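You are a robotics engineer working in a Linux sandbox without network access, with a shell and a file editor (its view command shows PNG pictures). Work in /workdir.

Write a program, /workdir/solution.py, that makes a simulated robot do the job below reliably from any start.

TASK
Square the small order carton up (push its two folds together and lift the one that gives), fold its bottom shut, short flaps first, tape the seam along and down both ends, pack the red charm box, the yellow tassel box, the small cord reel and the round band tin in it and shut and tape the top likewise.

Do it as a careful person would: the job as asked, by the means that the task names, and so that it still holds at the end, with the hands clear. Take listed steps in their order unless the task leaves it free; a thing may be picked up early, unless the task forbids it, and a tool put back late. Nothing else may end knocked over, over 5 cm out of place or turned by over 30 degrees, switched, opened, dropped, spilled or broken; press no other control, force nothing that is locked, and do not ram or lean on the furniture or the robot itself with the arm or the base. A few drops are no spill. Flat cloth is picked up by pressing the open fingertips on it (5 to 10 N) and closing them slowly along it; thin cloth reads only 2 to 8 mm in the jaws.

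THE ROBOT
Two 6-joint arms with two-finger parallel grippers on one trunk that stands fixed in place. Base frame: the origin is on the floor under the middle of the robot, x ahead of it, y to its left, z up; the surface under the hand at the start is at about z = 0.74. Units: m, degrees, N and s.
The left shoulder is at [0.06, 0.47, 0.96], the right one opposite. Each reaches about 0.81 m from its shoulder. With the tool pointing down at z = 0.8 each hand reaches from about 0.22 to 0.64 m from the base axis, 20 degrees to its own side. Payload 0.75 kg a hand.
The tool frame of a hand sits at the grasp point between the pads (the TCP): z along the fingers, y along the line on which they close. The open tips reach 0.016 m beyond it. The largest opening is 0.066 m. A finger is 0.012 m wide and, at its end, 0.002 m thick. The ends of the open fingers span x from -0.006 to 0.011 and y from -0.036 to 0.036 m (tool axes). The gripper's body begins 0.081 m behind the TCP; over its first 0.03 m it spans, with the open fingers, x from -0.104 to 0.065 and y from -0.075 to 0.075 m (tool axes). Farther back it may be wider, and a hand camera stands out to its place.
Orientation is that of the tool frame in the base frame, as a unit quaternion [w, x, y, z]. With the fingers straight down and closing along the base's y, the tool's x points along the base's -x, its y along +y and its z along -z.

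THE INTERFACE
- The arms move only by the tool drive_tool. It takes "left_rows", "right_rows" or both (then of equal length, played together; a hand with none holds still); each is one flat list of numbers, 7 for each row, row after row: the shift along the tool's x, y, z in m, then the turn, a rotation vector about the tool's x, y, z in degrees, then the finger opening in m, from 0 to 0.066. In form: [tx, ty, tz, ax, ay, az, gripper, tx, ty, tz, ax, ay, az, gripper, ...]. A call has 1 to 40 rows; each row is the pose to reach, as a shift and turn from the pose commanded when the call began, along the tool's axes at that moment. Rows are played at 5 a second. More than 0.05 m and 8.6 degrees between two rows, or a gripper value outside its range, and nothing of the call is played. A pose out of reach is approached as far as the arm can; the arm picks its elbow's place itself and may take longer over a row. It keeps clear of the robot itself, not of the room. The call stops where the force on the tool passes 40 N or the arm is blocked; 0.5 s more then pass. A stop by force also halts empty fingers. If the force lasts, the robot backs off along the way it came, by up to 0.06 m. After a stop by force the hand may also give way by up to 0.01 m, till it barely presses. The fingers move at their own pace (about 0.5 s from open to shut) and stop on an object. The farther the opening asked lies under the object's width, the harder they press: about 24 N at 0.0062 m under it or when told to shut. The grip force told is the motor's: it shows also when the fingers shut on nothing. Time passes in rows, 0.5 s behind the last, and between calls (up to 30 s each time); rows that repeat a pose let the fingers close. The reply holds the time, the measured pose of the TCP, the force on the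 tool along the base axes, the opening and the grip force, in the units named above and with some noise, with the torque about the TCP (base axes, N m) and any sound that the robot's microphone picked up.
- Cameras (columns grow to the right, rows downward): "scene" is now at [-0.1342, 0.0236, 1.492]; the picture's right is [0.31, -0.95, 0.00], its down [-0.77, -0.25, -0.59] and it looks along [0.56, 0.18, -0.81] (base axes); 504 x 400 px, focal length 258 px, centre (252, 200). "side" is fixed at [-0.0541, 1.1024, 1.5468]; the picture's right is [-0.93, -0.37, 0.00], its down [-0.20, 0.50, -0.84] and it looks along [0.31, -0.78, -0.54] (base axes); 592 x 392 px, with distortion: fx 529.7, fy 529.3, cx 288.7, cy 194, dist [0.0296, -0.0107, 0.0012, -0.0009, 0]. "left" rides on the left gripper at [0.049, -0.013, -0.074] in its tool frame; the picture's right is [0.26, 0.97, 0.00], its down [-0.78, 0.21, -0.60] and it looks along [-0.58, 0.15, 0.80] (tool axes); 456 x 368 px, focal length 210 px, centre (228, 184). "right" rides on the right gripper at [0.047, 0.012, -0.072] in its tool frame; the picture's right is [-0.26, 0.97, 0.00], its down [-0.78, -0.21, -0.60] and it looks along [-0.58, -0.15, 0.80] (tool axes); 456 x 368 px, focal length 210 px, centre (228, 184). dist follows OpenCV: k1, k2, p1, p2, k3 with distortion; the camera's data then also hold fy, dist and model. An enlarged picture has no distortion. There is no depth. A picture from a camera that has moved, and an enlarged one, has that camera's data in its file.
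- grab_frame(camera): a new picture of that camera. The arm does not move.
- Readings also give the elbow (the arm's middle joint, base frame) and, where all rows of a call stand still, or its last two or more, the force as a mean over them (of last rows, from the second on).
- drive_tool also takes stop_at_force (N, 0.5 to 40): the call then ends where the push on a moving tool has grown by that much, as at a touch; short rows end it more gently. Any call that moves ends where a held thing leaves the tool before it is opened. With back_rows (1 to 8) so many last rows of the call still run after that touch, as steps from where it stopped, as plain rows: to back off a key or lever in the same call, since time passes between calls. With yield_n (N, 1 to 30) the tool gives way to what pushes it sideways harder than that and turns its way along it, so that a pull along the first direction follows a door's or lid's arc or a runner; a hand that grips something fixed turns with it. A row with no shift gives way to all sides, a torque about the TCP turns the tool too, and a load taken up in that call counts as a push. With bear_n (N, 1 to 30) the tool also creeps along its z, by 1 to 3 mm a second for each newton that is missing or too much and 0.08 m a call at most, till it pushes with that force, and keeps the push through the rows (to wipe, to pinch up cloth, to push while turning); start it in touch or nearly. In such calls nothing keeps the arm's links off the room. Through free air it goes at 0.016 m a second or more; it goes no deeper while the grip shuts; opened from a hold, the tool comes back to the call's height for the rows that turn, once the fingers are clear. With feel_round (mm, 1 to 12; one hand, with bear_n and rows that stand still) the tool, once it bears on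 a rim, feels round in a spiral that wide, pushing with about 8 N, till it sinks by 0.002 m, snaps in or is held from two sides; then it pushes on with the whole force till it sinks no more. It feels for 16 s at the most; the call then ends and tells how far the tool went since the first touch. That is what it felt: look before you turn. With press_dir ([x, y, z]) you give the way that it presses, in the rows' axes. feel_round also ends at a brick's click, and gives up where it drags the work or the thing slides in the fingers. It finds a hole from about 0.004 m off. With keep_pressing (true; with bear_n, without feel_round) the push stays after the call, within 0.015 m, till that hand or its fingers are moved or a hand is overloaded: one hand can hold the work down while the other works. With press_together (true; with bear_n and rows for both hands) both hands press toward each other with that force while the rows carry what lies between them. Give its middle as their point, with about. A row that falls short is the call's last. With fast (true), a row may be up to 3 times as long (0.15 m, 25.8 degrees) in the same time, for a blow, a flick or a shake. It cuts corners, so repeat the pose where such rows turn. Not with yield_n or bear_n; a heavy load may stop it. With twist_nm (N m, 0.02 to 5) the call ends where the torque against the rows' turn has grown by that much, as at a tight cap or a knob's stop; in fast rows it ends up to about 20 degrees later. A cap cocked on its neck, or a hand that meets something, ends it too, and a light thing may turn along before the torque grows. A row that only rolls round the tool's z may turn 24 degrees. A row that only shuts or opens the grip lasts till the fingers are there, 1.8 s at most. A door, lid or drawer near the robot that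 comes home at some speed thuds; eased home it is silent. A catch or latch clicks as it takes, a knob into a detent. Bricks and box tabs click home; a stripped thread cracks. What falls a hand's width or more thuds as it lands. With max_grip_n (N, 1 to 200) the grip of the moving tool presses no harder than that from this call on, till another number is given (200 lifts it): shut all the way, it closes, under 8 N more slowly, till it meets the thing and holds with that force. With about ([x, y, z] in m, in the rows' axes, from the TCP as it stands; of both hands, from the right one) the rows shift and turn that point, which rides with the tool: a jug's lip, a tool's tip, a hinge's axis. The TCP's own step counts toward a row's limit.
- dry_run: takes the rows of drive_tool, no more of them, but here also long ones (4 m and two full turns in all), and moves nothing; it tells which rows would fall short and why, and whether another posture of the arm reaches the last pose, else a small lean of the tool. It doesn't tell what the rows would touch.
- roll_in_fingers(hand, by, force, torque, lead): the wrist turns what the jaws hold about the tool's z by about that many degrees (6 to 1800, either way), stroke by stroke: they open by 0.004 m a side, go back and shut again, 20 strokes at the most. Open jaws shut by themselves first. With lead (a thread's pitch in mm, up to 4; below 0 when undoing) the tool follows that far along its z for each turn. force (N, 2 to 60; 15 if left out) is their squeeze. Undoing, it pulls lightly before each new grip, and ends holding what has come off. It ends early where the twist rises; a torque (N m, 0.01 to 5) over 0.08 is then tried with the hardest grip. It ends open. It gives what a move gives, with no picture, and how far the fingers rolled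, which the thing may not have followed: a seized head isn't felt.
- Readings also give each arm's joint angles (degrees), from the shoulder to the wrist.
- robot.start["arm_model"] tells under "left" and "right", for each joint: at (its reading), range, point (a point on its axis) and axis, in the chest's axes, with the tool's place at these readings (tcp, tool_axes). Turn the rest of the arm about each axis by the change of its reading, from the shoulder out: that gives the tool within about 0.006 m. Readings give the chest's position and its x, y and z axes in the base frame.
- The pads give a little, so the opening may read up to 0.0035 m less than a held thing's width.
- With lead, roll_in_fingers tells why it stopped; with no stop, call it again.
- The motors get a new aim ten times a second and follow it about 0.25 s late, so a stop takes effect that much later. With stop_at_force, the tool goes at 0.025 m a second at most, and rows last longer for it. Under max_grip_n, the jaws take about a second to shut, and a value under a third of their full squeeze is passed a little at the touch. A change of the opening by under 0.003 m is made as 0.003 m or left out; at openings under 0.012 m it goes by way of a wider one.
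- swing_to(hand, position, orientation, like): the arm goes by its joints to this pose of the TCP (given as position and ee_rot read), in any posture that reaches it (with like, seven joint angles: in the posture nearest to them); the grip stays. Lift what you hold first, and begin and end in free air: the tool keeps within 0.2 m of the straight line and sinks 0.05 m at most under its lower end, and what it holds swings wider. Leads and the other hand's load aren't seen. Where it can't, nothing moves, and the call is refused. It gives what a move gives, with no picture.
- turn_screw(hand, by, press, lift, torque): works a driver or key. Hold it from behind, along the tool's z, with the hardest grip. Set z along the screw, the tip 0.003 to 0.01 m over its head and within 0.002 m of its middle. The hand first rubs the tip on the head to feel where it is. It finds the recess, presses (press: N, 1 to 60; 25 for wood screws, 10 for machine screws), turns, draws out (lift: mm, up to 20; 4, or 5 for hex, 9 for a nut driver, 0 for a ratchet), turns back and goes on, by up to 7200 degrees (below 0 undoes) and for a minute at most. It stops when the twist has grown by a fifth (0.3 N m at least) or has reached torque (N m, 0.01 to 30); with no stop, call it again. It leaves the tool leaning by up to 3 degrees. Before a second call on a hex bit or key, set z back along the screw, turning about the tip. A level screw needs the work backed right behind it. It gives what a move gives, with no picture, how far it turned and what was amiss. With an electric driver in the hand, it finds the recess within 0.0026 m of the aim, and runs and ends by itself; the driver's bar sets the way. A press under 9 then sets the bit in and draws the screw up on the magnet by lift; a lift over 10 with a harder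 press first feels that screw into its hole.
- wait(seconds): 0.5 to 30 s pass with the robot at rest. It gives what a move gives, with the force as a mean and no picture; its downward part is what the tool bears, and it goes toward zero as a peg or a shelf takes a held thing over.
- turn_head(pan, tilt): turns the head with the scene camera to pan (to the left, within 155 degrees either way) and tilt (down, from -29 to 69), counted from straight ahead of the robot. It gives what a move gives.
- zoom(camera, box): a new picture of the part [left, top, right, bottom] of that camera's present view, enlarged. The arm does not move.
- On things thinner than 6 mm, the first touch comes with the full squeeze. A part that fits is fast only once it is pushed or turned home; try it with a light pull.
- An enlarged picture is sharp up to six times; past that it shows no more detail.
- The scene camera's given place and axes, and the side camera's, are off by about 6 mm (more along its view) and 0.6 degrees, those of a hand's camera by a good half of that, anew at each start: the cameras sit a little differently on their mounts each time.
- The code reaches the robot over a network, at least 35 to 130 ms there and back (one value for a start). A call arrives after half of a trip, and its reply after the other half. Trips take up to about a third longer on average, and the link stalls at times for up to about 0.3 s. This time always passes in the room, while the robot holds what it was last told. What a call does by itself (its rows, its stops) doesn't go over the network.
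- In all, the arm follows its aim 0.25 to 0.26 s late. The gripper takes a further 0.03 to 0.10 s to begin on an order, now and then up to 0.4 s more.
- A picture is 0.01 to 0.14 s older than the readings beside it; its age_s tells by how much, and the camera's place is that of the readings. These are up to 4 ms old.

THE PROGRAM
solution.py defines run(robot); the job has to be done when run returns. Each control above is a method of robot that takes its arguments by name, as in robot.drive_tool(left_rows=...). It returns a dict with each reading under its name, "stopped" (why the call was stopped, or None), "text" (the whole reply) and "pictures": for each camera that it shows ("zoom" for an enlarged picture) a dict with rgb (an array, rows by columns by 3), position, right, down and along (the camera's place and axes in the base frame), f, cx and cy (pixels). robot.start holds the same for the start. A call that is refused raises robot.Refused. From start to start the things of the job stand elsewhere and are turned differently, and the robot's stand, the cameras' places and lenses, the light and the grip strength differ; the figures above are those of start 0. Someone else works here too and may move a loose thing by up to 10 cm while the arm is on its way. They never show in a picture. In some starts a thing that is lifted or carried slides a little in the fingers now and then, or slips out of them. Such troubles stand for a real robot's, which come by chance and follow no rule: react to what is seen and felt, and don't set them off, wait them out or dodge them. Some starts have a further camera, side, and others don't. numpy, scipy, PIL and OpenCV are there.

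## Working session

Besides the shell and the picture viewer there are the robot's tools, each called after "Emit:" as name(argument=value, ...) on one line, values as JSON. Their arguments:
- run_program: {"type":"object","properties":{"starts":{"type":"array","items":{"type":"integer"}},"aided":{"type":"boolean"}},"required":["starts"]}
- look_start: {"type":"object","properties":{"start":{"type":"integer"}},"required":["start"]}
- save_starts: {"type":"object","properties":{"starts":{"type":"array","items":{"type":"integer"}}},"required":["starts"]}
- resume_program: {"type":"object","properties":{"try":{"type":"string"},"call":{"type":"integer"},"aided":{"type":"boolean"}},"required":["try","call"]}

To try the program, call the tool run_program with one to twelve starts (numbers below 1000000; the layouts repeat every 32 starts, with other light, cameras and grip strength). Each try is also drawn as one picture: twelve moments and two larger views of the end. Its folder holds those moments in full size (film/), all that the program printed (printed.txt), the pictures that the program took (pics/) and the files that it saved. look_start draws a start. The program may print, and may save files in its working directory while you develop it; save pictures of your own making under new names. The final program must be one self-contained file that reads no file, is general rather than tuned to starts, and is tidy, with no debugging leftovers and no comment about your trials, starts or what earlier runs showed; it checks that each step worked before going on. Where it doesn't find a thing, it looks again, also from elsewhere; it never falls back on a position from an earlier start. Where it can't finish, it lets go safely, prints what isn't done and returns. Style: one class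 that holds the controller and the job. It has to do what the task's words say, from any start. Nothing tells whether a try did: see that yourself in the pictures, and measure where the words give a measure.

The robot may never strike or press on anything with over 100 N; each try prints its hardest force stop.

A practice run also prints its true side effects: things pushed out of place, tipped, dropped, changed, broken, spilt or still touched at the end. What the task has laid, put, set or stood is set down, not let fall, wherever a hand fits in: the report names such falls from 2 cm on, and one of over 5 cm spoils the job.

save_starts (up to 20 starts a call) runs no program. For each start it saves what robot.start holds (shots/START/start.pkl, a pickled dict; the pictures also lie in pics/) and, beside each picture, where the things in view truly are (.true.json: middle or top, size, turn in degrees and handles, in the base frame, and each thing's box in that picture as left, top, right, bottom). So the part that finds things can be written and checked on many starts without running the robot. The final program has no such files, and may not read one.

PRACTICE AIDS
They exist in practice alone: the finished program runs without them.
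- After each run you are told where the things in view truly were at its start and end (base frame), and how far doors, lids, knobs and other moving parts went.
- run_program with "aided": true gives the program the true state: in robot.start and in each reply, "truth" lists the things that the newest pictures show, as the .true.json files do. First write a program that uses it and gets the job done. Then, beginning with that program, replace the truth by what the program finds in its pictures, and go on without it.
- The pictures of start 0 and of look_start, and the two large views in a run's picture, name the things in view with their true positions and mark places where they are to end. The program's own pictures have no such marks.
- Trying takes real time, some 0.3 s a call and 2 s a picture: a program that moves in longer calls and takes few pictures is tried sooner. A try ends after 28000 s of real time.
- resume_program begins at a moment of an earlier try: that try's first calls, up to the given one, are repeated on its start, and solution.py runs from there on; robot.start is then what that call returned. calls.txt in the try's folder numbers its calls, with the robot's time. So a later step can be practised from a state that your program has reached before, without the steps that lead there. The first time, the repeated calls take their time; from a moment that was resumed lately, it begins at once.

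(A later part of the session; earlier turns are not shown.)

```bash
cd /workdir; F='s/ z(792|876) t90//; s/ F\([^)]*\)//g; s/ d\([^)]*\)//; s/ E\([^)]*\)//'; awk '/^## 4/,/^## 5/' runs/092_start18/log.txt | sed -E "$F" | cut -c1-120 | tail -9; awk '/^## 5/,/^## 6/' runs/092_start18/log.txt | sed -E "$F" | grep -E "shorts|TROU|near" | cut -c1-120 | tail -12; for d in runs/092_start*; do awk '/^## 4/,/^## 5/' $d/log.txt | grep "shorts in" | head -1 | sed -E "$F; s/.*shorts in ://; s/ g6[0-9]//g; s/ yaw.*//"; done
```

```text
## 4 fold the short bottom flaps @176
[179]   carton 1% wall90 L-0 R0 N0 F0 yaw103 | [89, 0, 0]
   tips l [-3,-9,-10] [3,1,-3] 0.02
   tips r [-3,6,8] [2,2,-1] 0.04
[183]   carton 1% wall90 L43 R20 F0 N0 yaw103 | [89, 2, 1]
[187|237] shorts in : L e(5,5,3) g66 R e(30,-34,7) g64 | wall92 L85 R18 F-2 N0 yaw104
[192|244] shorts bent : L e(1,4,1) g21 R e(5,-9,4) g20 | wall89 L153 R9 F-2 N0 yaw103 z877 t90
[195]   carton 3% wall88 R9 L94 F-1 N0 yaw108 | [91, 0, -1]
## 5 fold the near bottom flap @195
[202|279] near down : L e(22,28,3) g53 R e(-61,24,18) g0 | wall88 L115 N2 F-1 R9 pitch-16 yaw107 z884 t91
!TROUBLE the near flap did not fold
[235|332] shorts in : L e(6,8,1) g66 R e(23,-24,1) g65 | wall88 L93 R14 F-1 N1 pitch-7 yaw105 z880 t90
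!TROUBLE stopped in row 3 (right hand): the force on the tool passed its limit at 45 N (the reading
[270|380] shorts in : L e(7,-2,18) g64 R e(27,-25,0) g65 | wall91 L93 R21 F-1 N1 pitch-7 yaw98 z880 t90
[274|384] shorts in : L e(9,-1,18) g64 R e(23,-24,0) g65 | wall88 L93 R21 F-1 N1 pitch-4 yaw100 z878 t90
[278|388] shorts in : L e(8,-3,18) g64 R e(21,-19,1) g66 | wall88 L93 R31 F-1 N1 yaw99
[282|393] shorts in : L e(15,9,17) g65 R e(16,-15,-2) g66 | wall88 L93 R22 F-1 N1 yaw101 z876 t91
!TROUBLE the short flaps jam
[298|416] shorts in : L e(4,5,-1) g66 R e(12,-8,9) g66 | wall88 L93 R40 F-1 N1 yaw102
[302|421] shorts bent : L e(-2,-3,1) g20 R e(-12,8,-8) g21 | wall86 R154 L154 F-1 N1 yaw100
[312|456] near down : L e(0,1,2) g50 R e(2,-4,0) g0 | wall88 L110 N91 F-1 R94 yaw100 z877 t90
 L e(1,-2,6) R e(12,-7,6) | wall92 L82 R82 F0 N0
 L e(9,2,11) R e(6,-2,14) | wall93 L74 R71 F-5 N-4
 L e(-1,-3,5) R e(3,-3,9) | wall92 L84 R73 F0 N0
 L e(5,5,3) R e(30,-34,7) | wall92 L85 R18 F-2 N0
 L e(5,2,3) R e(6,-2,8) | wall91 L86 R79 F0 N0
 L e(5,0,5) R e(2,2,9) | wall92 L79 R74 F-2 N-1
 L e(3,-2,4) R e(2,0,7) | wall91 L80 R71 F0 N1
 L e(1,-2,4) R e(5,-1,6) | wall90 R76 L84 F0 N1
 L e(6,0,8) R e(7,-2,12) | wall87 L76 R72 F-2 N-2
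 L e(2,-3,5) R e(1,1,9) | wall91 L85 R73 F0 N1
```

```bash
cd /workdir && wc -l src/*.py dev/aided.py && cat mkf.sh && cat mka.sh
```

```text
  226 src/ctrl.py
  120 src/eye.py
  176 src/geom.py
  768 src/job.py
  210 src/see.py
  153 dev/aided.py
 1653 total
#!/bin/bash
# clean final build
cd /workdir; python3 - <<'Q'
import re
s=open('src/geom.py').read()+open('src/eye.py').read()+open('src/job.py').read().replace('#CTRL','\n'+open('src/ctrl.py').read()).replace('#SEE',open('src/see.py').read())
s=re.sub(r'^ *self\.note\(.*\n','',s,flags=re.M)
s=s.replace("except Trouble as trouble:\n                if self.failures ==","except Trouble:\n                if self.failures ==")
s=s.rstrip('\n')+'\n\n\ndef run(robot):\n    Job(robot).run()\n'
open('solution.py','w').write(s)
Q
python3 -m py_compile solution.py; grep -c "note" solution.py
#!/bin/bash
# mka.sh LAST [run step]: aided build
cd /workdir; python3 - "$@" <<'P'
import sys,os
a=sys.argv[1:]
see=open('src/see.py').read()
s=open('src/geom.py').read()+open('src/eye.py').read()+open('src/job.py').read().replace('#CTRL','\n'+open('src/ctrl.py').read()).replace('#SEE',see)
s+=f'\n\nLAST={a[0]}; RESUME={(a[1],int(a[2])) if len(a)>1 else None}\n'+open('dev/aided.py').read()
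open('solution.py','w').write(s)
P
python3 -m py_compile solution.py
```

```bash
cd /workdir && grep -n "def " src/job.py src/ctrl.py src/see.py
```

```text
src/job.py:38:def bending(angle):
src/job.py:43:def easel(foot, right, left):
src/job.py:51:    def __init__(self, robot):
src/job.py:72:    def obstacles(self):
src/job.py:80:    def both(self, ways, **options):
src/job.py:84:    def off_goal(self, hand):
src/job.py:87:    def free_hands(self):
src/job.py:90:    def park(self, *hands):
src/job.py:96:    def at(self, along, across, up=0.0):
src/job.py:99:    def approach(self, ways):
src/job.py:110:    def retreat(self):
src/job.py:127:    def attempt(self, what, step):
src/job.py:144:    def pusher(self, tip, tilt, force=None):
src/job.py:149:    def lifter(self, tip, swivel, tilt, force=None):
src/job.py:154:    def lifter_tip(self):
src/job.py:157:    def touch_table(self, hand, tip):
src/job.py:166:    def flatten(self):
src/job.py:168:        def on_top(up, force=0.0):
src/job.py:179:    def square(self):
src/job.py:181:        def beside(up):
src/job.py:213:        def opened(angle):
src/job.py:223:        def open_by(*angles):
src/job.py:248:        def leaning(angle, up):
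src/job.py:264:    def clamp(middle, yaw, roll, left_tilt, right_tilt, right_roll, gap, force=0.0, out=0.0, twist=0.0):
src/job.py:271:    def carry(self, force, path, stance, flaps, place):
src/job.py:273:        def slack_in_clamp():
src/job.py:281:        def raised(pose, up):
src/job.py:309:    def stand_up(self):
src/job.py:311:        def path():
src/job.py:321:    def slide(self, place, yaw, leeway=1.0):
src/job.py:323:        def pose(centre, yaw):
src/job.py:334:    def turn_over(self):
src/job.py:336:        def path():
src/job.py:349:    def fold_short_flaps(self):
src/job.py:351:        def astride(hand, tilt, gap, out, up, sway=0.0):
src/job.py:356:        def pair(*pose):
src/job.py:394:    def on_flap(self, side, along, angle, R, force=0.0, radius=0.071, out=0.003):
src/job.py:403:    def flap_is_down(self, pusher):
src/job.py:408:    def fold_near_flap(self):
src/job.py:410:        def hold(up, out, force=0.0):
src/job.py:413:        def push(angle, force=0.0, out=0.003):
src/job.py:435:    def fold_far_flap(self):
src/job.py:436:        def push(angle, force=0.0, out=0.003):
src/job.py:439:        def brace(force=0.0, out=0.003):
src/job.py:454:    def hold_flaps_shut(self):
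src/job.py:456:        def tent(angle, force=0.0, up=0.0):
src/job.py:469:    def flare_near_flap(self):
src/job.py:471:        def brace(up, out, force=0.0):
src/job.py:474:        def pull(angle, force=0.0, radius=0.066, out=0.008):
src/job.py:490:    def grasp(self, name, middle=None, like=None):
src/job.py:507:        def worth(way):
src/job.py:514:    def hover(self, name, height):
src/job.py:532:    def pick(self, name, lift):
src/job.py:549:    def put_down(self, hand, way, place, lift):
src/job.py:557:    def put_back(self, hand):
src/job.py:562:    def free_room(self, name, middle):
src/job.py:576:    def make_room(self):
src/job.py:578:        def room(place, yaw):
src/job.py:604:    def pack(self, name):
src/job.py:632:    def lies_inside(self, name):
src/job.py:641:    def roller_at(self, along, up, lean, force=(0, 0)):
src/job.py:651:    def roll(self, *poses, **options):
src/job.py:655:    def roll_on_wall(self, side, lean, heights):
src/job.py:664:    def lay_tape(self):
src/job.py:666:        def feasible(side, lean):
src/job.py:672:        def stray():
src/job.py:709:    def tape_shows(self, view, points):
src/job.py:720:    def check_tape(self):
src/job.py:731:    def seal(self):
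src/job.py:750:    def plan(self):
src/job.py:751:        def shutting(side):
src/job.py:759:    def run(self):
src/ctrl.py:3:    def call(self, name, **arguments):
src/ctrl.py:12:    def pose(self, hand):
src/ctrl.py:16:    def joints(self, hand):
src/ctrl.py:19:    def force(self, hand):
src/ctrl.py:22:    def width(self, hand):
src/ctrl.py:25:    def tip(self, hand):
src/ctrl.py:29:    def rebase(self, hand):
src/ctrl.py:35:    def correct(self, hand, error):
src/ctrl.py:40:    def anchor(self, hand):
src/ctrl.py:46:    def command(self, hand, before, q, strain):
src/ctrl.py:53:    def subdivided(self, rows):
src/ctrl.py:61:    def play(self, tracks, bearing=None, **options):
src/ctrl.py:91:    def check_hold(self, hand, gone=False):
src/ctrl.py:99:    def go(self, step=0.03, hold=0, left=None, right=None, **options):
src/ctrl.py:122:    def settle(self, *hands, tolerance=0.002):
src/ctrl.py:131:    def lower(self, steps):
src/ctrl.py:139:    def grip(self, hand, gap, **options):
src/ctrl.py:143:    def press(self, hand, force, rows=7, **options):
src/ctrl.py:148:    def travel(self, hand, way):
src/ctrl.py:173:    def unflip(self, hand):
src/ctrl.py:182:    def balls(self, hand):
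src/ctrl.py:185:    def clearance(self, hand, qs, boxes):
src/ctrl.py:194:    def route(self, hand, start, end, margin):
src/ctrl.py:199:        def free(chain):
src/ctrl.py:206:        def length(chain):
src/ctrl.py:209:        def near(p, R, size):
src/see.py:4:    def picture(self, camera, box=None):
src/see.py:16:    def fingers(self, hand):
src/see.py:21:    def face(self, pan=0, tilt=50):
src/see.py:25:    def look(self, point, reach):
src/see.py:32:    def foreground(self, view):
src/see.py:39:    def survey(self):
src/see.py:66:    def calibrate_head(self):
src/see.py:85:        def misfit(x):
src/see.py:92:    def calibrate_hand(self, hand):
src/see.py:110:    def sight_carton(self, guesses=None, slope=0.0, loose=False):
src/see.py:124:    def find_carton(self):
src/see.py:132:    def locate_hands(self):
src/see.py:136:        def shift(x):
src/see.py:149:    def fit_thing(self, name, view, guesses):
src/see.py:162:    def sight(self, name, hand=None):
src/see.py:167:    def search(self, name):
src/see.py:177:    def find(self, name):
src/see.py:191:    def find_roller(self):
src/see.py:201:        def shape(*x):
```

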